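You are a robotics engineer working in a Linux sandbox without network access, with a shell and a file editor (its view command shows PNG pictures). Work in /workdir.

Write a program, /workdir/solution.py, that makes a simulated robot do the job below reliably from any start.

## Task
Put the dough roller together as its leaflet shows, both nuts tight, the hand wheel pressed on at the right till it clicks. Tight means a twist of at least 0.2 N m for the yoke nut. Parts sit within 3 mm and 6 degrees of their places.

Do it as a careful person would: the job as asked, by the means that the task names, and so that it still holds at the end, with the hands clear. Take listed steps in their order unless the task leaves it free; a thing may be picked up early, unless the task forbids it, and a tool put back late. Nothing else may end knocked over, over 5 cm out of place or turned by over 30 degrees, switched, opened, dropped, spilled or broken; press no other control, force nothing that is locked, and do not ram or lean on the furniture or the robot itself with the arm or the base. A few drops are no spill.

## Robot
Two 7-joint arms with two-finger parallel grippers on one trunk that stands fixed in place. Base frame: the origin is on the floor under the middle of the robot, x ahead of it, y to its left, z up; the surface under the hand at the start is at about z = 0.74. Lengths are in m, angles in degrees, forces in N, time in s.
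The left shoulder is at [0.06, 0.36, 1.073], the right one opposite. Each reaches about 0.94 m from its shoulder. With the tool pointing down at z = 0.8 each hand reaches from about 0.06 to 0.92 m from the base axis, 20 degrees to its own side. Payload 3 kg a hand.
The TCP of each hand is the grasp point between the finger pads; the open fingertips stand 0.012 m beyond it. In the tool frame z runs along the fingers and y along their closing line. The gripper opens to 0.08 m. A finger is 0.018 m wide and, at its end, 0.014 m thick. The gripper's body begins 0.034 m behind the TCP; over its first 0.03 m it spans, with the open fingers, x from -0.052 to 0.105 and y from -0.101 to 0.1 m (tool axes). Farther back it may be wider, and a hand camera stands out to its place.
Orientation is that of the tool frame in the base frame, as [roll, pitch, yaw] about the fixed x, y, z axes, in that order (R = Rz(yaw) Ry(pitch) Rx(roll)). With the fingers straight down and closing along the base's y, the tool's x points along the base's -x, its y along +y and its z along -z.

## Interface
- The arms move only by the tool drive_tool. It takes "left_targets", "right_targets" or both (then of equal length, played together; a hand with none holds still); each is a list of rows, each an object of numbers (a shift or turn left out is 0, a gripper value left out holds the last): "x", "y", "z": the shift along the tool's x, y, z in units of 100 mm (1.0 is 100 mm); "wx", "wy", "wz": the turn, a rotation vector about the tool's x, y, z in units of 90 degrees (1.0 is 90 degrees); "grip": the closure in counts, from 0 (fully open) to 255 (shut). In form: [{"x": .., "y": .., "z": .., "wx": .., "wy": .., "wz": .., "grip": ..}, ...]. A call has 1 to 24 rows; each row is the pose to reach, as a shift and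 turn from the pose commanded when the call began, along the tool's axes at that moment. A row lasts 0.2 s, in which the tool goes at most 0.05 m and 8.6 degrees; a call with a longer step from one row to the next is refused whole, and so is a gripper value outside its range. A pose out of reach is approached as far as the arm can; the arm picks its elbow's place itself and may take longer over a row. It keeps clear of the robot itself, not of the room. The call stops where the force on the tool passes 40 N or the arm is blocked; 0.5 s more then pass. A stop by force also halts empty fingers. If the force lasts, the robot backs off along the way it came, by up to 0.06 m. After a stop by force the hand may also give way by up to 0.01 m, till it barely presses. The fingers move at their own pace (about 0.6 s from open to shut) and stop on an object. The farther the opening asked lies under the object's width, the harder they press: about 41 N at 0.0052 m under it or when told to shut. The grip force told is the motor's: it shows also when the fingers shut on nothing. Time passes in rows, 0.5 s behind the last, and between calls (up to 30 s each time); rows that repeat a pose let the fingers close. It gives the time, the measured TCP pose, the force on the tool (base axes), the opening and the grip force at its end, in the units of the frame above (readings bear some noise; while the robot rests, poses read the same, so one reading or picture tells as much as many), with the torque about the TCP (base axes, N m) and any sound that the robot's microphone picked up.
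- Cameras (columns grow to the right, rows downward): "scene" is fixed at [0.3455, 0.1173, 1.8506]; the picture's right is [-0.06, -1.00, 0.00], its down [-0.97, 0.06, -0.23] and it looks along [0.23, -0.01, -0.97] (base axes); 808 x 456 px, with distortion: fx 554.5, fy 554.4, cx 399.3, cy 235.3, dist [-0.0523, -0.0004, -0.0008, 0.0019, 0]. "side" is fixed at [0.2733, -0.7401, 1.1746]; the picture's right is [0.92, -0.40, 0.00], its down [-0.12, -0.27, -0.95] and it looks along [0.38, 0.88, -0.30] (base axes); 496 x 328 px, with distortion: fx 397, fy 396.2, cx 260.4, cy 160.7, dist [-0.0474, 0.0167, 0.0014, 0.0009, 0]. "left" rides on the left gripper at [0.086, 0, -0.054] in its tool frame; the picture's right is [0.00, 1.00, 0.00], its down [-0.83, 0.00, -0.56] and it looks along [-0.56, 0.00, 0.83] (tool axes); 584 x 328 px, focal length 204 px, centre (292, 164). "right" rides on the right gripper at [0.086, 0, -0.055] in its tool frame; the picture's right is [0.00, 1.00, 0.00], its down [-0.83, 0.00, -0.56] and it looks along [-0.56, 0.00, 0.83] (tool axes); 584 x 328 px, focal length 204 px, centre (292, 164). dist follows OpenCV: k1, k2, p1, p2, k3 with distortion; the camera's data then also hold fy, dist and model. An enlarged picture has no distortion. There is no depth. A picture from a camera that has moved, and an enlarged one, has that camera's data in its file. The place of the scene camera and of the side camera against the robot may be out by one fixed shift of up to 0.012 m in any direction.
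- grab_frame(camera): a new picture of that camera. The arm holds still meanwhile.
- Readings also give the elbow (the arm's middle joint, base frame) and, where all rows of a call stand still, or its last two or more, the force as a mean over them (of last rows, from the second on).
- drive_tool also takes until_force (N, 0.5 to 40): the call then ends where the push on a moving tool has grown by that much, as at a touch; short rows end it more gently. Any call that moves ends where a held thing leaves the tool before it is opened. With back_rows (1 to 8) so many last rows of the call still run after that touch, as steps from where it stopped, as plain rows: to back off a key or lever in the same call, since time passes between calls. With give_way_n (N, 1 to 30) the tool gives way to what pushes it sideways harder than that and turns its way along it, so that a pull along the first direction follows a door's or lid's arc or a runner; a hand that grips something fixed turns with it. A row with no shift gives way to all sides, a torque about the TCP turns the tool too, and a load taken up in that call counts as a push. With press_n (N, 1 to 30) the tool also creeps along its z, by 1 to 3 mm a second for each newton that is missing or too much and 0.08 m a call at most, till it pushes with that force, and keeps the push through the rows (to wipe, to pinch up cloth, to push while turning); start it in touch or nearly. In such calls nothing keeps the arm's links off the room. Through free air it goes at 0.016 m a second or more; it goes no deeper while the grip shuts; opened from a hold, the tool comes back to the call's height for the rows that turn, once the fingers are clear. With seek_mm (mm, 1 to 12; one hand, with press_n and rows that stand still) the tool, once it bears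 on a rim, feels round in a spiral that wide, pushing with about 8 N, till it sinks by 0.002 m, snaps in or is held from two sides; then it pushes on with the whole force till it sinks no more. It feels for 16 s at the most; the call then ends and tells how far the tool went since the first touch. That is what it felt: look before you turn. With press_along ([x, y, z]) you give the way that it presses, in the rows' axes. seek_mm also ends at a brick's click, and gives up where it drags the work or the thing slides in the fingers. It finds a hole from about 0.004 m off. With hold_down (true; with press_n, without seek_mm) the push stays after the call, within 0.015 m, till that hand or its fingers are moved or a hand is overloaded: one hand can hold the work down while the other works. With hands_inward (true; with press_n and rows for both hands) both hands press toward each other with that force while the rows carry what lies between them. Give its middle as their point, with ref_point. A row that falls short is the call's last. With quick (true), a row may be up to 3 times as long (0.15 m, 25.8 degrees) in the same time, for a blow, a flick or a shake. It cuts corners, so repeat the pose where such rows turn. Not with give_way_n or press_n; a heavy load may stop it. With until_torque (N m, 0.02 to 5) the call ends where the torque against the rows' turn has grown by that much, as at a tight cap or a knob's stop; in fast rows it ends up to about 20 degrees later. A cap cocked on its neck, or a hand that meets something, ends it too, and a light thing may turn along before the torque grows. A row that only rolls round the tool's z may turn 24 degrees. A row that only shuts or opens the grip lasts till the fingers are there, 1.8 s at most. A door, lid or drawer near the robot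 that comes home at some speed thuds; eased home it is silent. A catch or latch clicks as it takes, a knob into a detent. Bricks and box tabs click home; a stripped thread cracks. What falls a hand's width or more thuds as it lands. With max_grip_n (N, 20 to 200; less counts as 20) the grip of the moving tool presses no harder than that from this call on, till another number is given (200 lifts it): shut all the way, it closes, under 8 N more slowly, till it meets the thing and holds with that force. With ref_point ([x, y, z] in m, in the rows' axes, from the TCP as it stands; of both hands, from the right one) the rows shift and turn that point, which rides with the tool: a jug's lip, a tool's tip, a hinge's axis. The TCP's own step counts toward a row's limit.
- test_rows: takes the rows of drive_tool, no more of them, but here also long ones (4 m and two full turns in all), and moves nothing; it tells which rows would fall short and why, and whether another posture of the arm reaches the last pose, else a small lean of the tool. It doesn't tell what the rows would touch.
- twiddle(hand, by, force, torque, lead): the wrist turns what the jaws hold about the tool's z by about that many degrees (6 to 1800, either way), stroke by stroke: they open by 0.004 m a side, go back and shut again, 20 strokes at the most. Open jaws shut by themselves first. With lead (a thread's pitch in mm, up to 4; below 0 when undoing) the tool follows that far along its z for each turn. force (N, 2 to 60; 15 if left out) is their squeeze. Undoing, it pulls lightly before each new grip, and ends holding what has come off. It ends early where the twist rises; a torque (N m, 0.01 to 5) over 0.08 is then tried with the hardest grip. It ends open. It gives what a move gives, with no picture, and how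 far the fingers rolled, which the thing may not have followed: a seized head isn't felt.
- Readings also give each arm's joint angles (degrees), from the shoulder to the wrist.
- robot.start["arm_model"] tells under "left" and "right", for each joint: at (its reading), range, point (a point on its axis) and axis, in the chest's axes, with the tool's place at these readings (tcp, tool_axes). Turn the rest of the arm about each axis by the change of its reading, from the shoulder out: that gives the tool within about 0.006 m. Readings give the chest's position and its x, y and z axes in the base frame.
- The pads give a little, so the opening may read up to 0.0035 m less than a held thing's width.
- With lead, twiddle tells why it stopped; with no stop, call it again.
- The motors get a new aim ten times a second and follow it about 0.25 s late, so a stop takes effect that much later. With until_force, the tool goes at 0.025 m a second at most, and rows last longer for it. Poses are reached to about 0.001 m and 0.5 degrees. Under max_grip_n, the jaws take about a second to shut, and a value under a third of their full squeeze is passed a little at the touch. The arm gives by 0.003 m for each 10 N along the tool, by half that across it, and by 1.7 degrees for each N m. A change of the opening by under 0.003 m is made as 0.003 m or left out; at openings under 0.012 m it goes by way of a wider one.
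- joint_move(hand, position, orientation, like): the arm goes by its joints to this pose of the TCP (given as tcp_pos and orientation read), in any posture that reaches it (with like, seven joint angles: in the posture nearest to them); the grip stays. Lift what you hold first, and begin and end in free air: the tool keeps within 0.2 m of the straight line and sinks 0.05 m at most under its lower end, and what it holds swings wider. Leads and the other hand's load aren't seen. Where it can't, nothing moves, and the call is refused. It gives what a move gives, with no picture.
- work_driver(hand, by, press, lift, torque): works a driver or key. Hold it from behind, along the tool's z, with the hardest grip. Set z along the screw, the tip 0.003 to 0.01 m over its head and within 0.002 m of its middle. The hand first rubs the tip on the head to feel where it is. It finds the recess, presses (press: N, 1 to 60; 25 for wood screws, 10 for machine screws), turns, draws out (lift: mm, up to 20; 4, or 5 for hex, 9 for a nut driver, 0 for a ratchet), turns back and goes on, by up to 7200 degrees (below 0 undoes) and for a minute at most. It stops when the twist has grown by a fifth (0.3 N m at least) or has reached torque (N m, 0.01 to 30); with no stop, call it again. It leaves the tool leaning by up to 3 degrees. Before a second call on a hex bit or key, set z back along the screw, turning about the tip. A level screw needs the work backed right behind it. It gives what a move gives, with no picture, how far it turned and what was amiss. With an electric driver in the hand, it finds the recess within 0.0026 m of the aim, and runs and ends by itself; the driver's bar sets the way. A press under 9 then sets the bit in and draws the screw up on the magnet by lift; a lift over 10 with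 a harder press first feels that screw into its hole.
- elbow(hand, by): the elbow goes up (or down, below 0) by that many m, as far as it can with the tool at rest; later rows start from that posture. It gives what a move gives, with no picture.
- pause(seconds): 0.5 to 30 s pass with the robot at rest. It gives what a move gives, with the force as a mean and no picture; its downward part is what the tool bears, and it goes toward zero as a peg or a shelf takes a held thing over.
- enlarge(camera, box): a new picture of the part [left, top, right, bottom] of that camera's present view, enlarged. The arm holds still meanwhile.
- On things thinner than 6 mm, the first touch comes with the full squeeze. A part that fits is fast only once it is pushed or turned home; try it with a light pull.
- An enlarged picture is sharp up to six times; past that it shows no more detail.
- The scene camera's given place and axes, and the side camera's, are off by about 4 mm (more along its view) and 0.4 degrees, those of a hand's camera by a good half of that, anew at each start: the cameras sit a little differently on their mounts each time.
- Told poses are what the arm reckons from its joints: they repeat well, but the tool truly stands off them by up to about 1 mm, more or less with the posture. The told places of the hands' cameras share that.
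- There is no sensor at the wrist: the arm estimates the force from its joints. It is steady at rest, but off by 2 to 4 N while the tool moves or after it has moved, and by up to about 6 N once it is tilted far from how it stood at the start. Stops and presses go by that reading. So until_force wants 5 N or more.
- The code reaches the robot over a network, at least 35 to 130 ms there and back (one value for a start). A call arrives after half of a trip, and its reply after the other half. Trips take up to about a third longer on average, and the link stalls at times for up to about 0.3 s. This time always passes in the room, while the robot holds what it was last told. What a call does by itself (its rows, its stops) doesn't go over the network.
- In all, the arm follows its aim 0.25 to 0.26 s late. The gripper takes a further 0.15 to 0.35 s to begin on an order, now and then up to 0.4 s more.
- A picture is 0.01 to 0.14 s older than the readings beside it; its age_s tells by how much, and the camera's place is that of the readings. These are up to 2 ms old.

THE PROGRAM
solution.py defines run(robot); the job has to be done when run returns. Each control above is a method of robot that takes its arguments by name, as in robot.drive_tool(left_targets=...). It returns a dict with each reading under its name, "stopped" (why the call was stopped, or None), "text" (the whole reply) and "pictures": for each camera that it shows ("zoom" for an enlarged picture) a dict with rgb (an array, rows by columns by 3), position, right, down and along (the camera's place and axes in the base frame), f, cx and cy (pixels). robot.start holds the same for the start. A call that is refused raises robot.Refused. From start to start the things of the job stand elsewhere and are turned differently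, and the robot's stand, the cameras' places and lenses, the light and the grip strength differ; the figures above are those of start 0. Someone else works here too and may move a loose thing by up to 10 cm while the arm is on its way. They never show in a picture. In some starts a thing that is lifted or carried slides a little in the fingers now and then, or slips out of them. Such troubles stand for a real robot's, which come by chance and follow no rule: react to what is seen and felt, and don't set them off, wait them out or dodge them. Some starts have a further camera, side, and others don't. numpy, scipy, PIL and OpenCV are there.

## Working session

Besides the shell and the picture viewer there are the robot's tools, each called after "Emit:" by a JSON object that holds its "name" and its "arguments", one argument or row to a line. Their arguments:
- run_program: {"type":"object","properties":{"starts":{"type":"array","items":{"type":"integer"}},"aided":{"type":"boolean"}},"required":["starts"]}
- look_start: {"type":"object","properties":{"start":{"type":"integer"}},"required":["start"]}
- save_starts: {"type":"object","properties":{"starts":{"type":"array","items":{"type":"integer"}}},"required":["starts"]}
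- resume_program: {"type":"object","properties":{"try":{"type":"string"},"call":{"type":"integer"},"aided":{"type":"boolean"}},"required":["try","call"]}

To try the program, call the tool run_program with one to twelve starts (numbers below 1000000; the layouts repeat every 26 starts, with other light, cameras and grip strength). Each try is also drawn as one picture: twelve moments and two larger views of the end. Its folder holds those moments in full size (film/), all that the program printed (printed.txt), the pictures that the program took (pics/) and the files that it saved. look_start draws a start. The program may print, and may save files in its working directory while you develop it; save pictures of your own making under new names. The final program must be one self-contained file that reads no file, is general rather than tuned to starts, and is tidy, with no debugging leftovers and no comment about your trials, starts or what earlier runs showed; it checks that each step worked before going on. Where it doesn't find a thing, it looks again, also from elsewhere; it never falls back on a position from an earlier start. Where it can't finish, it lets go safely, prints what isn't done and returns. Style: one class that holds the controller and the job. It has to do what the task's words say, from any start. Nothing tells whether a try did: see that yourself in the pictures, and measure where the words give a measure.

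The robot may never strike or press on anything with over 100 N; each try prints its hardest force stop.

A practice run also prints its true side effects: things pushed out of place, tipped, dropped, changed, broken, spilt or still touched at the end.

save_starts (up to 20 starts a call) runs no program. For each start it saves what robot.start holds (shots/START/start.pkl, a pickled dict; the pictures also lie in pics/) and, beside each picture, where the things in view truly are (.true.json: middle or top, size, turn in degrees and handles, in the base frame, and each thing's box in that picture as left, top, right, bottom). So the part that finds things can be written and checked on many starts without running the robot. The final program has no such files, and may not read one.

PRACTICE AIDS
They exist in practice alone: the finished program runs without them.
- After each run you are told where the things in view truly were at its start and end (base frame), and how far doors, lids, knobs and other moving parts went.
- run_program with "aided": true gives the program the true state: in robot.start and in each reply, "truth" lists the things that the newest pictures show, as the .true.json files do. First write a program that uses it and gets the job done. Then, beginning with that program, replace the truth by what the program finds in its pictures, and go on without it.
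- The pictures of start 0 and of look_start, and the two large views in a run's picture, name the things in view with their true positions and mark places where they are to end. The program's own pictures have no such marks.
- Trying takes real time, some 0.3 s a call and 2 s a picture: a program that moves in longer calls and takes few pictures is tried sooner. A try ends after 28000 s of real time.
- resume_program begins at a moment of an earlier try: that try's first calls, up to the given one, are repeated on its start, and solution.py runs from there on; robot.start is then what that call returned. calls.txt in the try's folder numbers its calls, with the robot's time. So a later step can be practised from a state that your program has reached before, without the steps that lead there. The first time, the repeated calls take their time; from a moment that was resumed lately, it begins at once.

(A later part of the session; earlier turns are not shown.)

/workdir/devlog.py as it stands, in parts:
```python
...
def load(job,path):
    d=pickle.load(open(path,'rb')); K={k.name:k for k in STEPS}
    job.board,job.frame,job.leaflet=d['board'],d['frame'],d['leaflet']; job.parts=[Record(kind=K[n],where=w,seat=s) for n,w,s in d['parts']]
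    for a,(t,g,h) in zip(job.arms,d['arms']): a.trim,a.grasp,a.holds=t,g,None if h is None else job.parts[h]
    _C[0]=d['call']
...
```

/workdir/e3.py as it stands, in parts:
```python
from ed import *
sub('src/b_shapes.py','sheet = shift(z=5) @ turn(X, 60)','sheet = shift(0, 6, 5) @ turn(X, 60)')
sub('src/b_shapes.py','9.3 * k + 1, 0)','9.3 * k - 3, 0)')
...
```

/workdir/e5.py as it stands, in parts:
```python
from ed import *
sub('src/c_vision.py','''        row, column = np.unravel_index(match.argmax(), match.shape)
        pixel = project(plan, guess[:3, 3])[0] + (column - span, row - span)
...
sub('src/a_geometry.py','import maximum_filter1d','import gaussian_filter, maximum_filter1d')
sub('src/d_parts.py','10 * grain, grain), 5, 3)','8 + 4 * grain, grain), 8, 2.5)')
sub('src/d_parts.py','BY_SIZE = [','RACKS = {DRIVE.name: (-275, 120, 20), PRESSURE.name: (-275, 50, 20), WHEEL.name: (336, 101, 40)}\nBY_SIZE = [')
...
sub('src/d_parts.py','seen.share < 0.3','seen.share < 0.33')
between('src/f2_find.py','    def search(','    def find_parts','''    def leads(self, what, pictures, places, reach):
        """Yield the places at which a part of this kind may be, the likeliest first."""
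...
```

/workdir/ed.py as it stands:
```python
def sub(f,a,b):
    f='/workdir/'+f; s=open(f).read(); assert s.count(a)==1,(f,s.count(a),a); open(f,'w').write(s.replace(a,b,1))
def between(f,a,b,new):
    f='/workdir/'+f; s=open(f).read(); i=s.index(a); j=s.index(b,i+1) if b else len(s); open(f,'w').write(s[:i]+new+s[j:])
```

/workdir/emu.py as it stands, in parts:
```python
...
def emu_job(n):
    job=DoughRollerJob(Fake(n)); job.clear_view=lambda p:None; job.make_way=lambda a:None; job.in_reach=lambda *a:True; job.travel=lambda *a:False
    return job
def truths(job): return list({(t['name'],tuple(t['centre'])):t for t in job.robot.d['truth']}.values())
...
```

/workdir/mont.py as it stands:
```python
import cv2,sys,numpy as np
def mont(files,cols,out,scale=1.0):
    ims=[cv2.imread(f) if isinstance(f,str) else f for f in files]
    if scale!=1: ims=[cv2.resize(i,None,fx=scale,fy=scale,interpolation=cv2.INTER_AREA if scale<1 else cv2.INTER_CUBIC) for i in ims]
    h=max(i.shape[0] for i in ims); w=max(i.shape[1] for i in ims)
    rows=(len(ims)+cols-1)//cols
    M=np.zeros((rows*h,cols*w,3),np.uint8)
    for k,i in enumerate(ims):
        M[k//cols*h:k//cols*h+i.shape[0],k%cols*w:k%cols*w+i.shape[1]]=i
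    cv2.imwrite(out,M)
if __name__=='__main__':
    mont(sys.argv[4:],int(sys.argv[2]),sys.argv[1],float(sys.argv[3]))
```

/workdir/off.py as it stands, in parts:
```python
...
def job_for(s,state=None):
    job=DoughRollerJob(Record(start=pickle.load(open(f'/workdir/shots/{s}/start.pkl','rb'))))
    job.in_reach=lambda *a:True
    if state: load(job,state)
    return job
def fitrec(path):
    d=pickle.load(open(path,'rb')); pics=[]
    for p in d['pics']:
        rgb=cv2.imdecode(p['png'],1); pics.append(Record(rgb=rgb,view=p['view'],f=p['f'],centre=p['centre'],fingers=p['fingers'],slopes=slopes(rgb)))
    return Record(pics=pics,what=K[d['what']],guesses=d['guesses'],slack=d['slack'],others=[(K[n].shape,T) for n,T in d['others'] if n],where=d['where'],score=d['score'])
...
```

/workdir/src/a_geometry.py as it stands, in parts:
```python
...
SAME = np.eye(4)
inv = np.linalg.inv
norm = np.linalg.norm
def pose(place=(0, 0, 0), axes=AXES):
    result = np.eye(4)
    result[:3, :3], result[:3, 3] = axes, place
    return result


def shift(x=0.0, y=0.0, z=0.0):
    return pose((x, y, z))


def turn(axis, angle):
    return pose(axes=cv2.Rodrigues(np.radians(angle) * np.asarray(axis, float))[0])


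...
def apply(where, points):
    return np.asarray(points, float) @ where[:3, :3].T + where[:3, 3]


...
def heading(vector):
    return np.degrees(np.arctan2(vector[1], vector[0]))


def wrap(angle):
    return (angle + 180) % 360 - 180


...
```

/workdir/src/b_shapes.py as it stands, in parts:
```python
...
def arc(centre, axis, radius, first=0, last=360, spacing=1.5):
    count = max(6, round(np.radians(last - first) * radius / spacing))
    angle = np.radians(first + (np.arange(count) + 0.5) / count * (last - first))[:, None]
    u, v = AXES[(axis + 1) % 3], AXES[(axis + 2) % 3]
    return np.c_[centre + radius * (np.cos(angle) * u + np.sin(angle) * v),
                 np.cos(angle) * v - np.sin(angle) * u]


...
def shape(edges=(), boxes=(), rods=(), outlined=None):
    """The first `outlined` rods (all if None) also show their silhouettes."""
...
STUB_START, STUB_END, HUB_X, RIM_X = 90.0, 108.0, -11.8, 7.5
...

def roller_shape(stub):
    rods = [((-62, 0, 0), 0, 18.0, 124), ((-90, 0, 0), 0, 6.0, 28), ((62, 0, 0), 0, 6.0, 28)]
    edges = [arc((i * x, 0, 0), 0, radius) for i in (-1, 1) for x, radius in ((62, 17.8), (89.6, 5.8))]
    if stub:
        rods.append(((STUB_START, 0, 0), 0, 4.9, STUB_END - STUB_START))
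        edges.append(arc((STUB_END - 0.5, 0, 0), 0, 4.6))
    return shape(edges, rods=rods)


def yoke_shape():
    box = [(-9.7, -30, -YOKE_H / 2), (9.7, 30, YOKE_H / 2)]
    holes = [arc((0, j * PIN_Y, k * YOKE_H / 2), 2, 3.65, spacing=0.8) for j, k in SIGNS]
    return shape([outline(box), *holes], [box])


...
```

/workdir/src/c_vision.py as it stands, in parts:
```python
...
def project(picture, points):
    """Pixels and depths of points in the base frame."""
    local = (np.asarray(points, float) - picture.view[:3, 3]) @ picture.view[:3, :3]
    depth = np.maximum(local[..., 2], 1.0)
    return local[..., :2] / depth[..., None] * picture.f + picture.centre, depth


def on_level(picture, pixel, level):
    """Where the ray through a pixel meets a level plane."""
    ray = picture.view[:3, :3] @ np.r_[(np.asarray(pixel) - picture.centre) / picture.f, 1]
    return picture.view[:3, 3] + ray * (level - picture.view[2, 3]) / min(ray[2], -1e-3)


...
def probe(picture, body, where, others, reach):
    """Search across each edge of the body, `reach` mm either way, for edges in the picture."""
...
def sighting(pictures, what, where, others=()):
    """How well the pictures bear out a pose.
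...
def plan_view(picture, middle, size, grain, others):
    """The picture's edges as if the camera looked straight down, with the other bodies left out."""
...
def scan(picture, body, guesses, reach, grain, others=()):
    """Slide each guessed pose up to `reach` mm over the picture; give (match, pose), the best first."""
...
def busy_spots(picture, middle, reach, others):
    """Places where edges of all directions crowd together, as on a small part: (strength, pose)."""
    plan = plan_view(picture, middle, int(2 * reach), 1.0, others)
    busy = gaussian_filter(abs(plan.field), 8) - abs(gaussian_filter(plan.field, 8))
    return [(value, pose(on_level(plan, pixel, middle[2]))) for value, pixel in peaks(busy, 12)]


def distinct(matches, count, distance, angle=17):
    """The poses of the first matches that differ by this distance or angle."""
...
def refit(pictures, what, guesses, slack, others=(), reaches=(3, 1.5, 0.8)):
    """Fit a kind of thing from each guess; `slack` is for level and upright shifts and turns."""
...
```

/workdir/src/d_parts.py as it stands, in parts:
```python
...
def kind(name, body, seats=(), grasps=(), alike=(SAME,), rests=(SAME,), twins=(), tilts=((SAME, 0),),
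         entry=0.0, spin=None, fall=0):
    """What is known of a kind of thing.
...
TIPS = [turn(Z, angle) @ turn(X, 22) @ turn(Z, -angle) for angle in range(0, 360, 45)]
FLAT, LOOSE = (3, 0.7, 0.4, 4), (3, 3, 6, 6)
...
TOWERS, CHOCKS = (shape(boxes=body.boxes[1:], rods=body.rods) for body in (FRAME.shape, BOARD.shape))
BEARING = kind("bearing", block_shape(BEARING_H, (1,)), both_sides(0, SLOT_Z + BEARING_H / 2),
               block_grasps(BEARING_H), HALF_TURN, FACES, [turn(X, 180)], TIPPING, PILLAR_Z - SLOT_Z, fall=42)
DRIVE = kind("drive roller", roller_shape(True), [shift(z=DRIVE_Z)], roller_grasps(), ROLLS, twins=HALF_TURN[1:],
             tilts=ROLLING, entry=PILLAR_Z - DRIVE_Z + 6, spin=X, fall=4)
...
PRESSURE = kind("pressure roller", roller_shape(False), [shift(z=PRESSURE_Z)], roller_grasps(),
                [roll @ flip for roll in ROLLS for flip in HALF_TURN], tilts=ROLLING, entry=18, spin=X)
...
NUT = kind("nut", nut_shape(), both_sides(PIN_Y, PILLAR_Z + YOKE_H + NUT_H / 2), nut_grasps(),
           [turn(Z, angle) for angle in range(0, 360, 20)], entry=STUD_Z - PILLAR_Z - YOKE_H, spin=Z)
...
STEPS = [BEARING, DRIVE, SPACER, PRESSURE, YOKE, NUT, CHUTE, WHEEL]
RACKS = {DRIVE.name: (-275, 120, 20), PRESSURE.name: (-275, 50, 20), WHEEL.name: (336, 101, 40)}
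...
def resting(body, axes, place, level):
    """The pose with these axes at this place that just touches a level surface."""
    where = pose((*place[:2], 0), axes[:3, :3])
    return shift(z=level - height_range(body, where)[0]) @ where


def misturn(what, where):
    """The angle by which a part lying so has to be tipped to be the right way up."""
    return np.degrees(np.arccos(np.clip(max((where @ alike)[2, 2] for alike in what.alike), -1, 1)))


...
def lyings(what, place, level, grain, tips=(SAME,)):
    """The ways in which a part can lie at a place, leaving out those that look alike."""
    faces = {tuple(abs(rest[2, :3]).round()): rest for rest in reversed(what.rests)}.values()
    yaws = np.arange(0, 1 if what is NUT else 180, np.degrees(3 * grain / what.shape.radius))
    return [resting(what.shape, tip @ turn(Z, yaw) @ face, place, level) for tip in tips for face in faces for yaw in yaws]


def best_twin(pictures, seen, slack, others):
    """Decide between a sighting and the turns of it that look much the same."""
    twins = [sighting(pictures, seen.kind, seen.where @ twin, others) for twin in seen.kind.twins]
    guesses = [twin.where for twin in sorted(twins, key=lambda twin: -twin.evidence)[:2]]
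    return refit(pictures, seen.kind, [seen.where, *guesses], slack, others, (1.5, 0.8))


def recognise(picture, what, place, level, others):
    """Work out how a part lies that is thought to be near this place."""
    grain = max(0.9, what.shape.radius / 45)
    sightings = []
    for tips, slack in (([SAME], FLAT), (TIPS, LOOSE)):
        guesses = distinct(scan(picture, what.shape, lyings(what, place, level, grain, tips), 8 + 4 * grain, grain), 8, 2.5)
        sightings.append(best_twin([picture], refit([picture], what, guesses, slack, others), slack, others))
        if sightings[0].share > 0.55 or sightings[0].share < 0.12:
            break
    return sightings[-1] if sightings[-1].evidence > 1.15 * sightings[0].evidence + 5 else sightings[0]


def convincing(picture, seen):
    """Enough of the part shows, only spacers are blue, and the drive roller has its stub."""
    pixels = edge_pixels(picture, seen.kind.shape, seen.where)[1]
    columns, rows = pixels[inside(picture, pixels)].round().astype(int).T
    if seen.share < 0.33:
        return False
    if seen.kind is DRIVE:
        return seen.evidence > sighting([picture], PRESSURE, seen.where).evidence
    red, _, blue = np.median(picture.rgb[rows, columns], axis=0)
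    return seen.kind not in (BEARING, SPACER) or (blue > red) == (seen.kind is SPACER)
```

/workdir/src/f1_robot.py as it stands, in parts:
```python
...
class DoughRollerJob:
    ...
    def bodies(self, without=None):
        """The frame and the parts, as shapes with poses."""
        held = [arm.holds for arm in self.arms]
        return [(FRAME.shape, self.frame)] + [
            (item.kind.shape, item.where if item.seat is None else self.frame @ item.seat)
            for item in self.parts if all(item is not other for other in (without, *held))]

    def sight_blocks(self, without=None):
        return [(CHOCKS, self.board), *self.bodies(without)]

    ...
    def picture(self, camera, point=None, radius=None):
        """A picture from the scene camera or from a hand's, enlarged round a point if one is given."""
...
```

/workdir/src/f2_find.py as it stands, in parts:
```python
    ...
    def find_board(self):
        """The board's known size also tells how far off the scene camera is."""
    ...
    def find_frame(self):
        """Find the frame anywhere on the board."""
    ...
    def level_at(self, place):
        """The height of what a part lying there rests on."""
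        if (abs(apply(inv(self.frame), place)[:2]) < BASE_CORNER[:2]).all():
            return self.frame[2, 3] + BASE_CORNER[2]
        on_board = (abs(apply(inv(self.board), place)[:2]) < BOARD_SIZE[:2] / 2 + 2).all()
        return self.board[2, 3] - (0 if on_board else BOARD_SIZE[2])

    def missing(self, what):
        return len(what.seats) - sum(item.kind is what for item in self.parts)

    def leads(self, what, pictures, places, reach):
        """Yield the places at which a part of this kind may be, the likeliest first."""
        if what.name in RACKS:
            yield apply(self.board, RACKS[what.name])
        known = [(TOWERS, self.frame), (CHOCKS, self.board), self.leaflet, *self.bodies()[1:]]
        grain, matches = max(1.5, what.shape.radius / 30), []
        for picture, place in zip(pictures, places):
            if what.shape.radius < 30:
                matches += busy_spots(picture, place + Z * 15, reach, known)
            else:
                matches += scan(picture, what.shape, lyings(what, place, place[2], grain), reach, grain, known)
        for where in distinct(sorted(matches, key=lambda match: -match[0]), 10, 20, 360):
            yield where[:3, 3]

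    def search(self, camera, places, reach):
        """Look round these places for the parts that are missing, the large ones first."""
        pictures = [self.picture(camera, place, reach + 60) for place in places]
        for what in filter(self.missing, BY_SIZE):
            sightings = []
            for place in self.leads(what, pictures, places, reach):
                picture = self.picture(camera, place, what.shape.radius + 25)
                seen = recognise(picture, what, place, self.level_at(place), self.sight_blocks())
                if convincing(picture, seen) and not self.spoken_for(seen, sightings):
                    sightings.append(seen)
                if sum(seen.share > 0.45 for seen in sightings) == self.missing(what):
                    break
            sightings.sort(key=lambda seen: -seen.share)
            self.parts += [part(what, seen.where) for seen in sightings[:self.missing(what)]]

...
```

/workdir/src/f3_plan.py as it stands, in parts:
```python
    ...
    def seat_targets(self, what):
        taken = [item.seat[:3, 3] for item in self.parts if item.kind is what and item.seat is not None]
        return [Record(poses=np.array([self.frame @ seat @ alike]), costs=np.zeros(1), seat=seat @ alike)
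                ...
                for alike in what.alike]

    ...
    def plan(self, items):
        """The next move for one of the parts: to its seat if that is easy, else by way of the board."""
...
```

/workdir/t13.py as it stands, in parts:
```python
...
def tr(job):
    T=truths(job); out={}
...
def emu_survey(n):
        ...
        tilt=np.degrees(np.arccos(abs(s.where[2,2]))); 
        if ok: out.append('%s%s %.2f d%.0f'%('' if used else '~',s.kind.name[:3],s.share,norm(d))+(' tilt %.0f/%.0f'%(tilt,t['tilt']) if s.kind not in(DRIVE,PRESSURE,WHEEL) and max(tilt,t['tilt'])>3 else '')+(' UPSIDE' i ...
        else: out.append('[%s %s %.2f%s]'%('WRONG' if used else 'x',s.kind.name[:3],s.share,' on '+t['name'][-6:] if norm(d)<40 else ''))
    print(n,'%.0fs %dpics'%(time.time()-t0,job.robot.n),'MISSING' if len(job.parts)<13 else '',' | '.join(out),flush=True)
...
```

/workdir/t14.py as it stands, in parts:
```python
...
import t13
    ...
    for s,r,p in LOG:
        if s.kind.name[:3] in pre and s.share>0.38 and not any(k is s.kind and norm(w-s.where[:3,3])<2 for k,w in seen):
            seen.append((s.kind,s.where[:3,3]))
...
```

View /workdir/v/m.png

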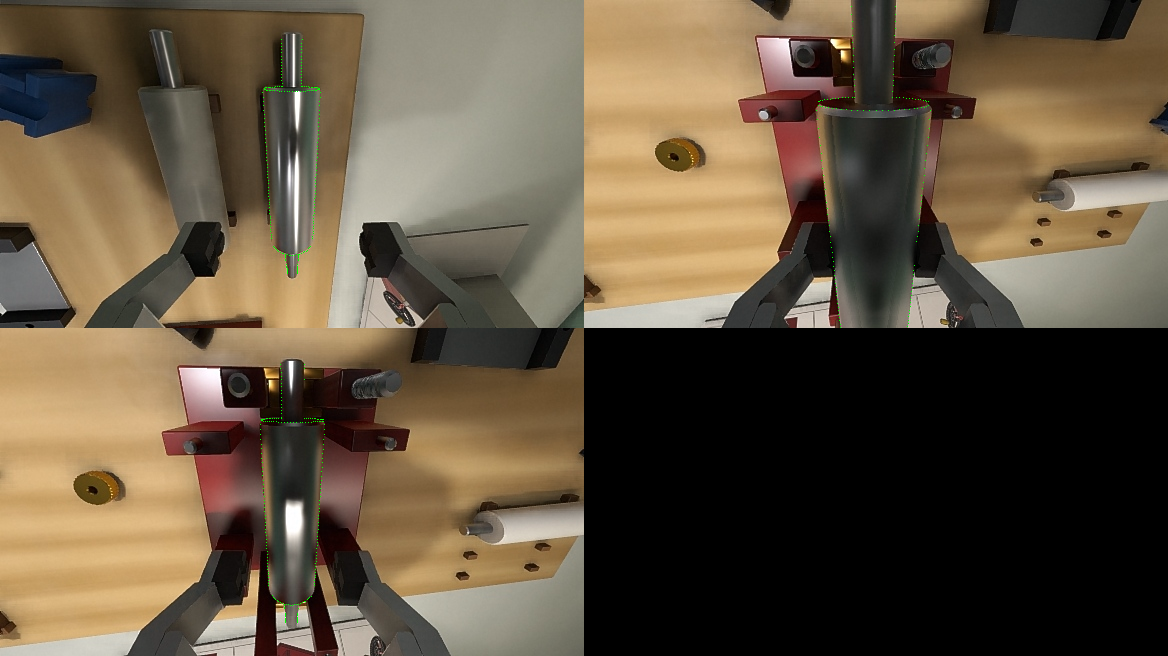

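```bash
cd /workdir; cat > t16.py <<'E'
from t13 import *
def rs(stub,arcs,ja,sa):
    rods = [((-61, 0, 0), 0, 18.0, 122), ((-89.5, 0, 0), 0, 6.0, 28), ((61.5, 0, 0), 0, 6.0, 28)]
    edges = [arc((i * x, 0, 0), 0, radius) for i in (-1, 1) for x, radius in (*arcs,*ja)]
    if stub:
        rods.append(((STUB_START, 0, 0), 0, 4.9, STUB_END - STUB_START-.5)); edges+=[arc((x, 0, 0), 0, r) for x,r in sa]
    return shape(edges, rods=rods)
D=[]
for n in range(13):
    job=emu_job(n); job.clear_view=lambda:None; job.find_board(); job.find_frame()
    for W in (DRIVE,PRESSURE):
        w=job.board@pose(RACKS[W.name]); p=job.picture(job.scene,w[:3,3],135); o=[(CHOCKS,job.board)]
        s=refit([p],W,[w@shift(x,y) for x in (-2,0,2) for y in(-2,0,2)],(3,.7,.4,.5),o); D.append((W is DRIVE,0,[p],s.where,o))
for f in sorted(glob.glob('runs/01*_start2/fit*.pkl')):
    d=pickle.load(open(f,'rb'))
    if 'roller' in d['what']: r=fitrec(f); D.append((r.what is DRIVE,1,r.pics,r.where,r.others))
print(len(D))
def ev(*a):
    o=np.array([(d,h,*(lambda s:(s.share,s.evidence))(refit(p,kind('r',rs(d,*a),spin=X),[w],(2,1,.5,1),o,(1.5,.8)))) for d,h,p,w,o in D])
    print(a,*['%.2f/%.0f'%tuple(o[(o[:,0]==d)&(o[:,1]==h),2:].mean(0)) for d in(1,0) for h in(0,1)],flush=True)
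J=[(89.6,5.8)];S=[(107.5,4.6)]
for A in ([(62,17.8)],[(62,17)],[(62,16.5)],[(61,18)],[(60.5,18)],[(61,18),(62,17)],[(60.5,18),(62,16.5)],[(60,18),(62,16)]): ev(A,J,S)
for J in ([(90,5.3)],[(90,5)],[(89,6)],[(89,6),(90,5)]): ev([(61,18),(62,17)],J,S)
for S in ([(108,4)],[(107,4.9)],[(109,4)]): ev([(61,18),(62,17)],[(90,5.3)],S)
E
python3 t16.py
```

```text
53
([(62, 17.8)], [(89.6, 5.8)], [(107.5, 4.6)]) 0.38/77 0.46/54 0.57/99 0.57/78
([(62, 17)], [(89.6, 5.8)], [(107.5, 4.6)]) 0.41/81 0.37/49 0.64/104 0.51/63
([(62, 16.5)], [(89.6, 5.8)], [(107.5, 4.6)]) 0.43/82 0.33/47 0.65/105 0.52/64
([(61, 18)], [(89.6, 5.8)], [(107.5, 4.6)]) 0.39/79 0.44/52 0.47/90 0.59/79
([(60.5, 18)], [(89.6, 5.8)], [(107.5, 4.6)]) 0.41/79 0.45/53 0.36/78 0.46/73
([(61, 18), (62, 17)], [(89.6, 5.8)], [(107.5, 4.6)]) 0.40/85 0.42/51 0.54/108 0.50/78
([(60.5, 18), (62, 16.5)], [(89.6, 5.8)], [(107.5, 4.6)]) 0.45/92 0.47/57 0.49/101 0.51/79
([(60, 18), (62, 16)], [(89.6, 5.8)], [(107.5, 4.6)]) 0.41/85 0.45/55 0.44/93 0.46/72
([(61, 18), (62, 17)], [(90, 5.3)], [(107.5, 4.6)]) 0.41/86 0.43/51 0.54/108 0.48/73
([(61, 18), (62, 17)], [(90, 5)], [(107.5, 4.6)]) 0.41/86 0.44/52 0.54/108 0.48/73
([(61, 18), (62, 17)], [(89, 6)], [(107.5, 4.6)]) 0.39/84 0.42/52 0.53/105 0.50/78
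([(61, 18), (62, 17)], [(89, 6), (90, 5)], [(107.5, 4.6)]) 0.38/82 0.42/52 0.52/108 0.50/78
([(61, 18), (62, 17)], [(90, 5.3)], [(108, 4)]) 0.41/86 0.43/51 0.54/108 0.48/73
([(61, 18), (62, 17)], [(90, 5.3)], [(107, 4.9)]) 0.40/84 0.46/56 0.54/108 0.48/73
([(61, 18), (62, 17)], [(90, 5.3)], [(109, 4)]) 0.39/83 0.45/53 0.54/108 0.48/73
```

```bash
cd /workdir; cat > e6.py <<'E'
from ed import *
between('src/b_shapes.py','def roller_shape','def yoke_shape','''def roller_shape(stub):
    rods = [((-61, 0, 0), 0, 18.0, 122), ((-89.5, 0, 0), 0, 6.0, 28.5), ((61, 0, 0), 0, 6.0, 28.5)]
    edges = [arc((i * x, 0, 0), 0, radius) for i in (-1, 1) for x, radius in ((60.7, 18), (62, 16.7), (89.7, 5.7))]
    if stub:
        rods.append(((89.5, 0, 0), 0, 4.9, STUB_END - STUB_START))
        edges.append(arc((STUB_END - 0.5, 0, 0), 0, 4.7))
    return shape(edges, rods=rods)


''')
between('src/d_parts.py','def recognise(','def convincing','''def recognise(picture, what, rough, level, others):
    """Work out how a part lies, flat or else tipped, that is thought to be near a rough pose."""
    grain = max(0.9, what.shape.radius / 45)
    sightings = []
    for tips, slack in (([SAME], FLAT), (TIPS, LOOSE)):
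        matches = scan(picture, what.shape, lyings(what, rough[:3, 3], level, grain, tips), 20, grain)
        guesses = [rough, *(unrolled(what, guess) for guess in distinct(matches, 8, 2.5))]
        sightings.append(best_twin([picture], refit([picture], what, guesses, slack, others), slack, others))
        if not 0.1 < sightings[0].share < 0.6:
            break
    return sightings[-1] if sightings[-1].evidence > 1.15 * sightings[0].evidence + 5 else sightings[0]


''')
sub('src/d_parts.py','def best_twin','''def unrolled(what, where):
    """A roller's pose with its z axis upward."""
    return where @ turn(X, -np.degrees(np.arctan2(where[2, 1], where[2, 2]))) if what.spin is X else where


def best_twin''')
sub('src/d_parts.py','''    if seen.share < 0.33:
        return False
    if seen.kind is DRIVE:
        return seen.evidence > sighting([picture], PRESSURE, seen.where).evidence
''','''    if seen.kind is DRIVE:
        return seen.share > 0.27 and seen.evidence > max(40, sighting([picture], PRESSURE, seen.where).evidence)
    if seen.share < 0.36:
        return False
''')
sub('src/c_vision.py','gaussian_filter(abs(plan.field), 8) - abs(gaussian_filter(plan.field, 8))','gaussian_filter(abs(plan.field), 11) - abs(gaussian_filter(plan.field, 11))')
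sub('src/f2_find.py','''"""Yield the places at which a part of this kind may be, the likeliest first."""''','''"""Yield rough poses in which a part of this kind may be, the likeliest first."""''')
sub('src/f2_find.py','yield apply(self.board, RACKS[what.name])','yield self.board @ pose(RACKS[what.name])')
sub('src/f2_find.py','''        for where in distinct(sorted(matches, key=lambda match: -match[0]), 10, 20, 360):
            yield where[:3, 3]
''','''        yield from distinct(sorted(matches, key=lambda match: -match[0]), 10, 20, 360)
''')
sub('src/f2_find.py','''            for place in self.leads(what, pictures, places, reach):
                picture = self.picture(camera, place, what.shape.radius + 25)
                seen = recognise(picture, what, place, self.level_at(place), self.sight_blocks())
''','''            for rough in self.leads(what, pictures, places, reach):
                picture = self.picture(camera, rough[:3, 3], what.shape.radius + 30)
                seen = recognise(picture, what, rough, self.level_at(rough[:3, 3]), self.sight_blocks())
''')
sub('src/f2_find.py','if sum(seen.share > 0.45 for seen in sightings) == self.missing(what):','if sum(seen.share > 0.45 or seen.evidence > 60 for seen in sightings) == self.missing(what):')
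sub('t13.py',"'%s%s %.2f d%.0f'%('' if used else '~',s.kind.name[:3],s.share,norm(d))","'%s%s %.2f/%.0f d%.0f'%('' if used else '~',s.kind.name[:3],s.share,s.evidence,norm(d))")
sub('t13.py',"else: out.append(","elif used or s.share>0.25 and 'earing' not in t['name']: out.append(")
E
python3 e6.py; python3 t13.py 0 1 2 3 4 5 6 > tmp/a.txt 2>&1 & python3 t13.py 7 8 9 10 11 12; wait; cat tmp/a.txt
```

```text
7 15s 27pics  dri 0.47/93 d1 | pre 0.46/93 d2 | chu 0.71/176 d2 | chu 0.69/198 d3 | han 0.58/108 d1 | yok 0.61/112 d2 | yok 0.61/74 d1 | spa 0.66/88 d2 | spa 0.66/90 d2 | bea 0.65/80 d1 | bea 0.60/91 d6 tilt 26/27 | nut 0.63/62 d2 | nut 0.63/62 d2
8 16s 27pics  dri 0.39/81 d1 | pre 0.58/108 d1 | chu 0.68/172 d1 | chu 0.64/136 d1 | han 0.44/105 d2 | yok 0.70/93 d1 | yok 0.72/97 d0 | spa 0.62/79 d0 | spa 0.65/90 d0 | bea 0.51/58 d0 | bea 0.53/56 d0 | nut 0.70/68 d1 | nut 0.65/64 d0
9 17s 27pics  dri 0.39/62 d2 | pre 0.49/99 d3 | chu 0.70/170 d3 | chu 0.46/98 d3 | han 0.46/95 d2 | yok 0.57/103 d1 | yok 0.64/90 d2 | spa 0.60/66 d2 | spa 0.58/64 d2 | bea 0.67/75 d2 | bea 0.59/46 d4 tilt 90/90 | nut 0.60/59 d1 | nut 0.61/57 d2
10 13s 25pics  dri 0.51/99 d0 | pre 0.54/104 d0 | chu 0.65/131 d1 | chu 0.74/176 d3 | han 0.56/112 d2 | yok 0.69/123 d2 | yok 0.64/95 d2 | spa 0.71/82 d1 | spa 0.67/89 d1 | bea 0.68/70 d1 | bea 0.59/67 d0 | nut 0.66/67 d2 | nut 0.64/61 d2
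11 23s 35pics  dri 0.41/93 d3 | pre 0.46/103 d3 | chu 0.61/124 d1 | chu 0.68/192 d2 | han 0.52/98 d2 | yok 0.66/99 d1 | yok 0.64/95 d1 | spa 0.74/82 d2 | spa 0.70/76 d2 | bea 0.53/58 d3 tilt 90/90 | [x bea 0.33] | ~bea 0.54/59 d3 tilt 90/90 | [WRONG bea 0.44] | nut 0.62/59 d1 | nut 0.57/51 d2
12 14s 27pics  dri 0.47/77 d1 | pre 0.46/90 d1 | chu 0.61/149 d1 | chu 0.50/110 d1 | han 0.54/96 d2 UPSIDE | yok 0.68/98 d3 | yok 0.61/104 d3 | spa 0.63/68 d1 | spa 0.57/64 d1 tilt 90/90 | bea 0.65/84 d3 tilt 25/27 | bea 0.64/72 d1 | nut 0.60/54 d2 | nut 0.55/48 d2
0 13s 26pics  dri 0.48/117 d1 | pre 0.54/115 d1 | chu 0.69/183 d1 | chu 0.69/158 d1 | han 0.55/103 d1 | yok 0.67/86 d0 | yok 0.59/90 d2 | spa 0.71/75 d1 | spa 0.60/72 d1 | bea 0.73/89 d1 | bea 0.68/64 d1 tilt 90/90 | nut 0.64/65 d1 | nut 0.56/46 d9
1 12s 26pics  dri 0.47/110 d1 | pre 0.54/112 d1 | chu 0.70/183 d2 | chu 0.76/180 d2 | han 0.58/113 d1 | yok 0.67/121 d1 | yok 0.61/119 d1 | spa 0.71/79 d1 | spa 0.69/96 d1 | bea 0.72/71 d1 | bea 0.69/73 d1 | nut 0.61/60 d0 | nut 0.57/55 d1
2 16s 27pics  dri 0.47/103 d1 | pre 0.53/112 d1 | chu 0.68/163 d1 | chu 0.79/194 d1 | han 0.55/100 d0 | yok 0.64/95 d0 | yok 0.69/101 d1 | spa 0.62/71 d0 | spa 0.60/80 d1 | bea 0.69/87 d1 | bea 0.55/70 d2 | nut 0.60/59 d0 | nut 0.53/45 d9
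3 12s 26pics  dri 0.39/81 d1 | pre 0.45/100 d2 | chu 0.63/151 d1 | chu 0.72/174 d1 | han 0.49/92 d2 | yok 0.65/101 d2 | yok 0.65/106 d2 | spa 0.69/72 d1 | spa 0.71/84 d0 | bea 0.72/75 d0 | bea 0.64/78 d1 | nut 0.63/61 d2 | nut 0.57/47 d1
4 21s 37pics  dri 0.41/86 d2 | pre 0.57/110 d2 | chu 0.71/180 d2 | chu 0.71/200 d2 | han 0.52/86 d3 | yok 0.63/116 d0 | yok 0.51/68 d3 tilt 4/0 | spa 0.62/83 d2 | spa 0.57/70 d3 tilt 90/90 | bea 0.70/72 d2 | bea 0.62/73 d1 | nut 0.52/43 d0 | nut 0.41/29 d10
5 15s 26pics  dri 0.42/74 d1 | pre 0.55/105 d1 | chu 0.58/147 d0 | chu 0.68/135 d1 | han 0.45/90 d2 | yok 0.73/121 d0 | yok 0.60/111 d1 | spa 0.68/74 d0 | spa 0.68/82 d1 | bea 0.60/74 d0 | bea 0.60/74 d0 | nut 0.67/62 d0 | nut 0.66/60 d0
6 13s 25pics  dri 0.38/93 d1 | pre 0.41/95 d1 | chu 0.59/170 d4 | chu 0.62/143 d2 | han 0.46/69 d3 | yok 0.53/87 d2 | yok 0.58/83 d3 | spa 0.70/75 d1 | spa 0.58/61 d2 | bea 0.56/53 d2 | bea 0.54/43 d2 tilt 90/90 | nut 0.55/47 d9 | nut 0.49/40 d10
```

```bash
cd /workdir; python3 - <<'E'
from ed import *
sub('src/d_parts.py','''        guesses = [rough, *(unrolled(what, guess) for guess in distinct(matches, 8, 2.5))]
''','''        guesses = [resting(what.shape, rough, rough[:3, 3], level), *(unrolled(what, guess) for guess in distinct(matches, 8, 2.5))]
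''')
sub('t14.py','s.share>0.38','s.share>0.3')
E
python3 t14.py 11:bea 12:han 7:han 8:han 5:han 6:bea
```

```text
(no output)
```

View /workdir/v/m.png

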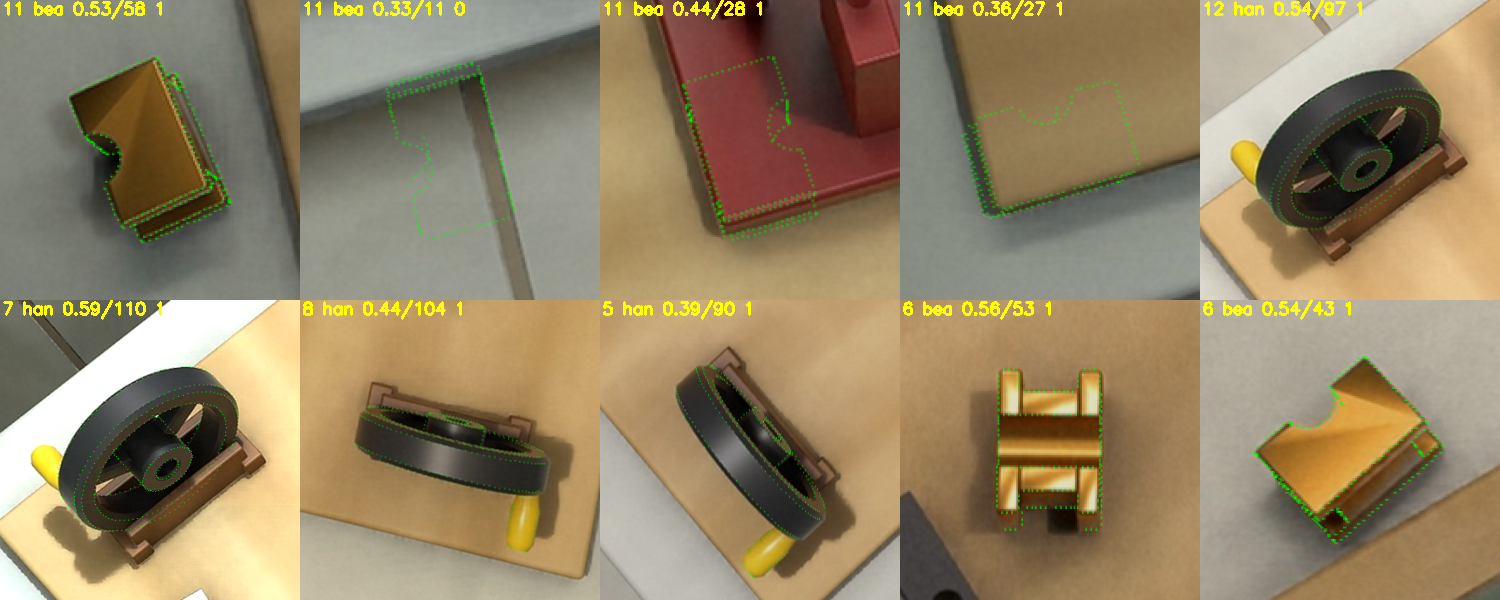

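```bash
cd /workdir; cat > e7.py <<'E'
from ed import *
between('src/c_vision.py','def sighting(','def edge_rows','''def sighting(pictures, what, where, others=()):
    """How well the pictures bear out a pose.

    share: the part of its edges that shows, in the direction or on the side where least does.
    evidence: the edges that show less those that are missing. Edges that fall together count once.
    """
    rows = [np.zeros((0, 5))]
    for picture in pictures:
        found = probe(picture, what.shape, where, others, 1.5)
        if found:
            leeway = max(0.35, 0.9 * found.grain)
            marks = (found.weights * np.exp(-0.5 * (found.offsets / leeway) ** 2)).max(1)
            weights = 1 / KDTree(found.pixels).query_ball_point(found.pixels, 0.7 / found.grain, return_length=True)
            sides = heading((found.pixels - np.average(found.pixels, 0, weights)).T)
            rows.append(np.c_[marks, weights, sides, found.normals])
    rows = np.vstack(rows)
    (marks, weights, sides), normals = rows[:, :3].T, rows[:, 3:]
    by_direction = eigvalsh(normals.T * weights * marks @ normals, normals.T * weights @ normals + 5 * np.eye(2))[0]
    sectors = weights * (abs(wrap(sides - np.arange(0, 360, 45)[:, None])) < 60)
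    by_side = ((sectors @ marks + 1) / (sectors.sum(1) + 3)).min()
    return Record(kind=what, where=where, share=min(by_direction, 1.8 * by_side), evidence=weights @ (marks - 0.3))


def likeliest(sightings):
    """The sighting with most evidence; the first one wins a close race."""
    return max(sightings, key=lambda seen: seen.evidence + 4 * (seen is sightings[0]))


''')
E
python3 e7.py; cat > t17.py <<'E'
from t13 import *
job=emu_job(11); job.clear_view=lambda:None; load(job,'tmp/layout11.pkl'); T=tr(job); j2=emu_survey(11); job=j2
job.parts=[p for p in job.parts if p.kind not in(BEARING,NUT)]
places=apply(job.board, list(product(range(-375, 376, 250), (-95, 140), [0]))); pics=[job.picture(job.scene,p,235) for p in places]
print([apply(inv(job.board),np.array(t['centre'])*1000).round() for t in truths(job) if 'bear' in t['name']])
for w in job.leads(BEARING,pics,places,175): print(apply(inv(job.board),w[:3,3]).round())
known = [(TOWERS, job.frame), (CHOCKS, job.board), job.leaflet, *job.bodies()[1:]]
ims=[]
for k in (1,0):
    plan=plan_view(pics[k],places[k]+Z*15,350,1.0,known); busy = gaussian_filter(abs(plan.field), 11) - abs(gaussian_filter(plan.field, 11))
    ims+=[cv2.cvtColor(np.uint8(np.clip(x,0,1)*255),cv2.COLOR_GRAY2BGR) for x in(abs(plan.field),busy*2)]
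mont(ims,4,'v/m.png')
E
python3 t17.py
```

```text
[array([-325.,  185.,    7.]), array([-409.,  -22.,    0.])]
[-330.  175.   15.]
[ 191. -214.   15.]
[-404.  -43.   15.]
[170. -43.  15.]
[264. -58.  15.]
[-226. -224.   15.]
[-408.  -15.   15.]
[-90. -37.  15.]
[411. 273.  15.]
[-370. -163.   15.]
```

View /workdir/v/m.png

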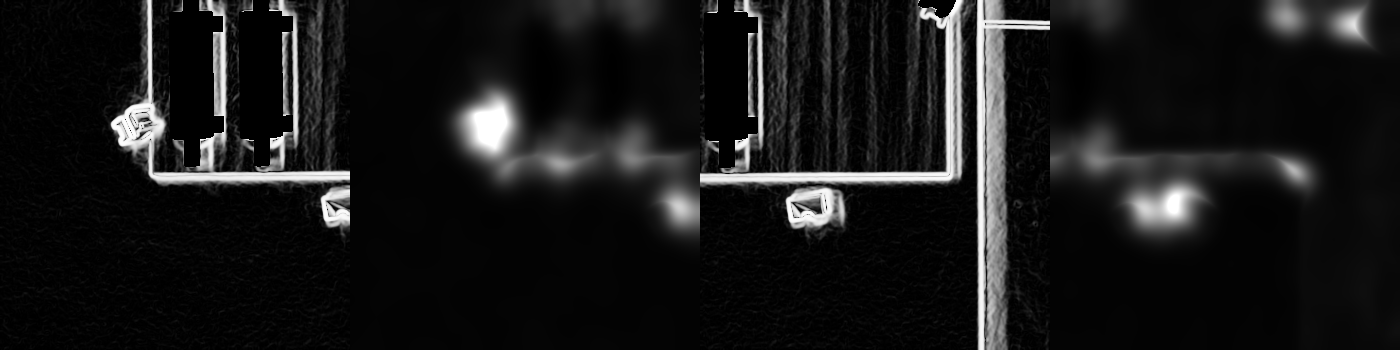

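```bash
cd /workdir; cat > e8.py <<'E'
from ed import *
between('src/d_parts.py','def recognise(','def convincing','''def recognise(picture, what, rough, level_at, others):
    """Work out how a part lies, flat or else tipped, that is thought to be near a rough pose."""
    def grounded(where):
        where = resting(what.shape, unrolled(what, where), where[:2, 3], level_at(where[:3, 3]))
        return where

    grain, place, sightings = max(0.9, what.shape.radius / 45), rough[:3, 3], []
    for tips, slack in (([SAME], FLAT), (TIPS, LOOSE)):
        matches = scan(picture, what.shape, lyings(what, place, level_at(place), grain, tips), 20, grain)
        guesses = [grounded(picture, what, guess, level_at) for guess in (rough, *distinct(matches, 8, 2.5))]
        sightings.append(best_twin([picture], refit([picture], what, guesses, slack, others), slack, others))
        if sightings[0].share > 0.6:
            break
    return sightings[-1] if sightings[-1].evidence > 1.15 * sightings[0].evidence + 5 else sightings[0]


''')
between('src/d_parts.py','    def grounded(where)','    grain, place, s','')
between('src/d_parts.py','def unrolled(','def best_twin','''def grounded(picture, what, where, level_at):
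    """Slide a pose along the line of sight till the part rests on what is under it."""
    if what.spin is X:
        where = where @ turn(X, -np.degrees(np.arctan2(where[2, 1], where[2, 2])))
    height = resting(what.shape, where, where[:2, 3], level_at(where[:3, 3]))[2, 3]
    return pose(on_level(picture, project(picture, where[:3, 3])[0], height), where[:3, :3])


''')
sub('src/f2_find.py','self.level_at(rough[:3, 3]), self','self.level_at, self')
E
python3 e8.py;  python3 t13.py 0 1 2 3 4 5 6 > tmp/a.txt 2>&1 & python3 t13.py 7 8 9 10 11 12; wait; cat tmp/a.txt
```

```text
7 14s 27pics  dri 0.49/94 d3 | pre 0.46/94 d3 | chu 0.71/176 d2 | chu 0.69/197 d3 | han 0.54/106 d1 | yok 0.61/112 d2 | yok 0.61/74 d1 | spa 0.66/88 d2 | spa 0.66/90 d2 | bea 0.65/80 d1 | bea 0.60/91 d6 tilt 26/27 | nut 0.63/62 d2 | nut 0.63/62 d2
8 15s 27pics  dri 0.40/84 d2 | pre 0.58/109 d2 | chu 0.68/172 d1 | chu 0.66/136 d1 | han 0.44/104 d2 | yok 0.70/93 d1 | yok 0.72/97 d0 | spa 0.62/79 d0 | spa 0.65/90 d0 | bea 0.51/58 d0 | bea 0.53/56 d0 | nut 0.70/68 d1 | nut 0.65/64 d0
9 16s 27pics  dri 0.32/64 d3 | pre 0.49/100 d3 | chu 0.70/170 d3 | chu 0.46/98 d3 | han 0.47/97 d2 | yok 0.57/103 d1 | yok 0.64/90 d2 | spa 0.60/66 d2 | spa 0.58/64 d2 | bea 0.67/75 d2 | bea 0.59/46 d4 tilt 90/90 | nut 0.60/59 d1 | nut 0.61/58 d2
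10 12s 25pics  dri 0.52/101 d2 | pre 0.54/105 d2 | chu 0.65/131 d1 | chu 0.74/176 d3 | han 0.50/108 d2 | yok 0.69/123 d2 | yok 0.64/95 d2 | spa 0.71/82 d1 | spa 0.67/89 d1 | bea 0.68/70 d1 | bea 0.59/67 d0 | nut 0.66/67 d2 | nut 0.64/61 d2
11 14s 27pics  dri 0.43/97 d3 | pre 0.45/102 d3 | chu 0.61/124 d1 | chu 0.68/192 d2 | han 0.49/97 d2 | yok 0.66/99 d1 | yok 0.64/95 d1 | spa 0.74/82 d2 | spa 0.70/76 d2 | bea 0.56/79 d3 tilt 24/26 | bea 0.53/58 d3 tilt 90/90 | nut 0.62/59 d1 | nut 0.57/51 d2
12 14s 27pics  dri 0.47/79 d2 | pre 0.45/88 d2 | chu 0.61/149 d1 | chu 0.51/110 d1 | han 0.54/98 d2 | yok 0.68/98 d3 | yok 0.61/104 d3 | spa 0.63/68 d1 | spa 0.57/64 d1 tilt 90/90 | bea 0.65/84 d3 tilt 25/27 | bea 0.64/72 d1 | nut 0.61/55 d2 | nut 0.57/50 d2
0 12s 26pics  dri 0.47/117 d2 | pre 0.54/114 d2 | chu 0.69/183 d1 | chu 0.69/158 d1 | han 0.51/101 d1 | yok 0.67/86 d0 | yok 0.59/90 d2 | spa 0.71/75 d1 | spa 0.60/72 d1 | bea 0.73/89 d1 | bea 0.68/64 d1 tilt 90/90 | nut 0.64/65 d1 | nut 0.55/46 d1
1 11s 26pics  dri 0.47/112 d2 | pre 0.54/112 d2 | chu 0.70/184 d2 | chu 0.76/180 d2 | han 0.58/113 d1 | yok 0.68/121 d1 | yok 0.61/119 d1 | spa 0.71/79 d1 | spa 0.69/96 d1 | bea 0.72/71 d1 | bea 0.69/73 d1 | nut 0.61/60 d0 | nut 0.57/55 d1
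2 15s 27pics  dri 0.46/101 d2 | pre 0.52/110 d2 | chu 0.68/163 d1 | chu 0.79/194 d1 | han 0.55/100 d1 | yok 0.64/95 d0 | yok 0.69/101 d1 | spa 0.62/71 d0 | spa 0.60/80 d1 | bea 0.69/87 d1 | bea 0.55/70 d2 | nut 0.60/59 d0 | nut 0.52/44 d0
3 11s 26pics  dri 0.40/83 d2 | pre 0.46/102 d2 | chu 0.63/151 d1 | chu 0.72/173 d1 | han 0.50/93 d1 | yok 0.65/101 d2 | yok 0.65/106 d2 | spa 0.69/72 d1 | spa 0.71/84 d0 | bea 0.72/75 d0 | bea 0.64/78 d1 | nut 0.63/61 d2 | nut 0.57/47 d1
4 21s 37pics  dri 0.40/87 d2 | pre 0.57/110 d2 | chu 0.71/180 d2 | chu 0.71/200 d2 | han 0.51/85 d3 | yok 0.63/116 d0 | yok 0.51/68 d3 tilt 4/0 | spa 0.62/83 d2 | spa 0.57/70 d3 tilt 90/90 | bea 0.70/72 d2 | bea 0.62/73 d1 | nut 0.52/43 d0 | nut 0.40/28 d2
5 13s 26pics  dri 0.43/75 d2 | pre 0.56/106 d2 | chu 0.58/147 d0 | chu 0.68/136 d1 | han 0.39/90 d2 | yok 0.73/121 d0 | yok 0.60/111 d1 | spa 0.68/74 d0 | spa 0.68/82 d1 | bea 0.60/74 d0 | bea 0.60/74 d0 | nut 0.68/62 d0 | nut 0.66/60 d0
6 13s 25pics  dri 0.37/92 d3 | pre 0.37/89 d2 | chu 0.60/170 d4 | chu 0.62/143 d2 | han 0.46/70 d3 | yok 0.53/87 d2 | yok 0.59/83 d3 | spa 0.70/75 d1 | spa 0.58/61 d2 | bea 0.56/53 d2 | bea 0.54/43 d2 tilt 90/90 | nut 0.53/47 d1 | nut 0.48/39 d2
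```

```bash
cd /workdir
cat > t2.py <<'E'
from off import *
def plan_job(s):
    job=job_for(s,'tmp/layout%d.pkl'%s); job.make_way=lambda a:None; return job
if __name__=='__main__':
  for s in map(int,sys.argv[1:]):
    job=plan_job(s); t=time.time(); out=[]
    for what in STEPS:
        for _ in what.seats:
            for k in range(5):
                items=[p for p in job.parts if p.kind is what and p.seat is None]
                item,move=job.plan(items)
                if move is None:
                    out.append('FAIL '+' '.join(map(short,items)))
                    if items: items[0].seat=job.seat_targets(what)[0].seat
                    break
                if move.seat is None: out.append('relay(%s %s %.0f m%.0f)'%(item.kind.name[:5],move.arm.name[0],move.cost,misturn(item.kind,item.where))); item.where=move.lying
                else: out.append('%s:%s%.0f'%(what.name[:3],move.arm.name[0],move.cost)); item.seat=move.seat; break
    print(s,'%.0fs'%(time.time()-t),' '.join(out),flush=True)
E
python3 t2.py 0 1 2 3 4 5 6 > tmp/a.txt 2>&1 & python3 t2.py 7 8 9 10 11 12; wait; cat tmp/a.txt
```

```text
7 8s bea:r4 bea:l9 FAIL <drive roller (890.1 91.4 769.8 | -0.0 -0.1 -134.9)> spa:l0 spa:r2 pre:l1 yok:l0 FAIL <yoke (525.2 -298.8 757.8 | -0.2 0.4 125.7)> nut:l0 nut:l0 chu:l0 chu:l1 han:r1
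8 10s bea:l4 bea:l4 dri:l6 spa:l1 spa:l4 pre:l0 yok:l3 relay(yoke r 1 m0) yok:l0 nut:l1 nut:l2 chu:l1 chu:l1 han:r1
9 10s bea:l4 FAIL <bearing (847.3 384.0 751.8 | -20.5 89.6 20.1)> FAIL <drive roller (924.5 128.1 769.9 | -0.0 -0.2 -134.6)> spa:l0 relay(space l 2 m0) spa:l0 pre:l3 yok:r0 yok:l1 nut:l0 relay(nut l 0 m0) nut:l0 chu:l0 chu:l1 han:r1
10 11s bea:l5 bea:l12 FAIL <drive roller (926.7 128.0 770.1 | -0.0 0.3 -134.9)> spa:l1 spa:l1 pre:l3 relay(yoke r 1 m0) yok:l0 relay(yoke l 1 m0) yok:l0 nut:l0 nut:l0 chu:l0 chu:r1 han:r1
11 10s bea:l6 relay(beari l 10 m90) bea:l4 dri:l0 spa:r0 spa:l0 pre:l0 yok:r0 yok:l0 nut:l0 nut:r0 chu:r0 chu:l1 han:r1
12 15s bea:l5 bea:l9 dri:l0 spa:l0 spa:l7 pre:l0 yok:l1 yok:l2 nut:l1 nut:l1 chu:l1 chu:l2 relay(hand  l 3 m60) han:l0
0 8s bea:l4 FAIL <bearing (843.0 387.7 751.9 | -17.7 89.7 9.7)> dri:l1 spa:r0 spa:l1 pre:l0 yok:l0 yok:r1 nut:r0 nut:l0 chu:l0 chu:l1 han:r1
1 16s bea:l4 bea:r4 FAIL <drive roller (926.1 127.9 770.0 | 0.0 0.3 -134.7)> spa:l0 spa:l3 pre:l4 yok:l1 yok:l1 nut:l0 nut:l0 chu:l0 chu:l1 relay(hand  r 1 m24) han:l0
2 19s bea:l4 bea:l4 dri:l0 spa:l0 spa:l7 pre:l0 yok:l0 yok:l1 nut:l0 nut:l0 chu:r0 chu:l0 relay(hand  r 1 m24) han:l0
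3 17s bea:l4 FAIL <bearing (744.3 -127.8 762.9 | 0.0 0.2 3.6)> FAIL <drive roller (890.6 -50.0 769.8 | -0.0 -0.1 -135.0)> spa:r0 relay(space l 1 m0) spa:l0 pre:r4 yok:l0 yok:r1 nut:l0 nut:r2 chu:r1 chu:l1 relay(hand  r 3 m51) han:r0
4 10s bea:l4 bea:l8 FAIL <drive roller (925.6 127.9 770.0 | -0.0 -0.2 -134.7)> spa:l1 FAIL <spacer (891.1 378.8 751.8 | -85.4 89.8 -19.5)> pre:l3 yok:r0 relay(yoke l 1 m4) yok:r1 nut:r0 nut:r1 chu:l0 chu:l0 han:r2
5 9s bea:l5 bea:l6 dri:l1 spa:l1 spa:r3 pre:l0 yok:l1 yok:l1 nut:l1 relay(nut l 1 m0) nut:l0 chu:l1 chu:l2 han:l0
6 16s bea:l8 FAIL <bearing (634.5 685.1 751.9 | 61.2 89.7 72.8)> dri:l0 spa:l0 spa:l5 pre:l0 yok:r1 yok:l2 nut:l1 nut:l5 chu:l1 chu:l1 relay(hand  l 2 m42) han:l0
```

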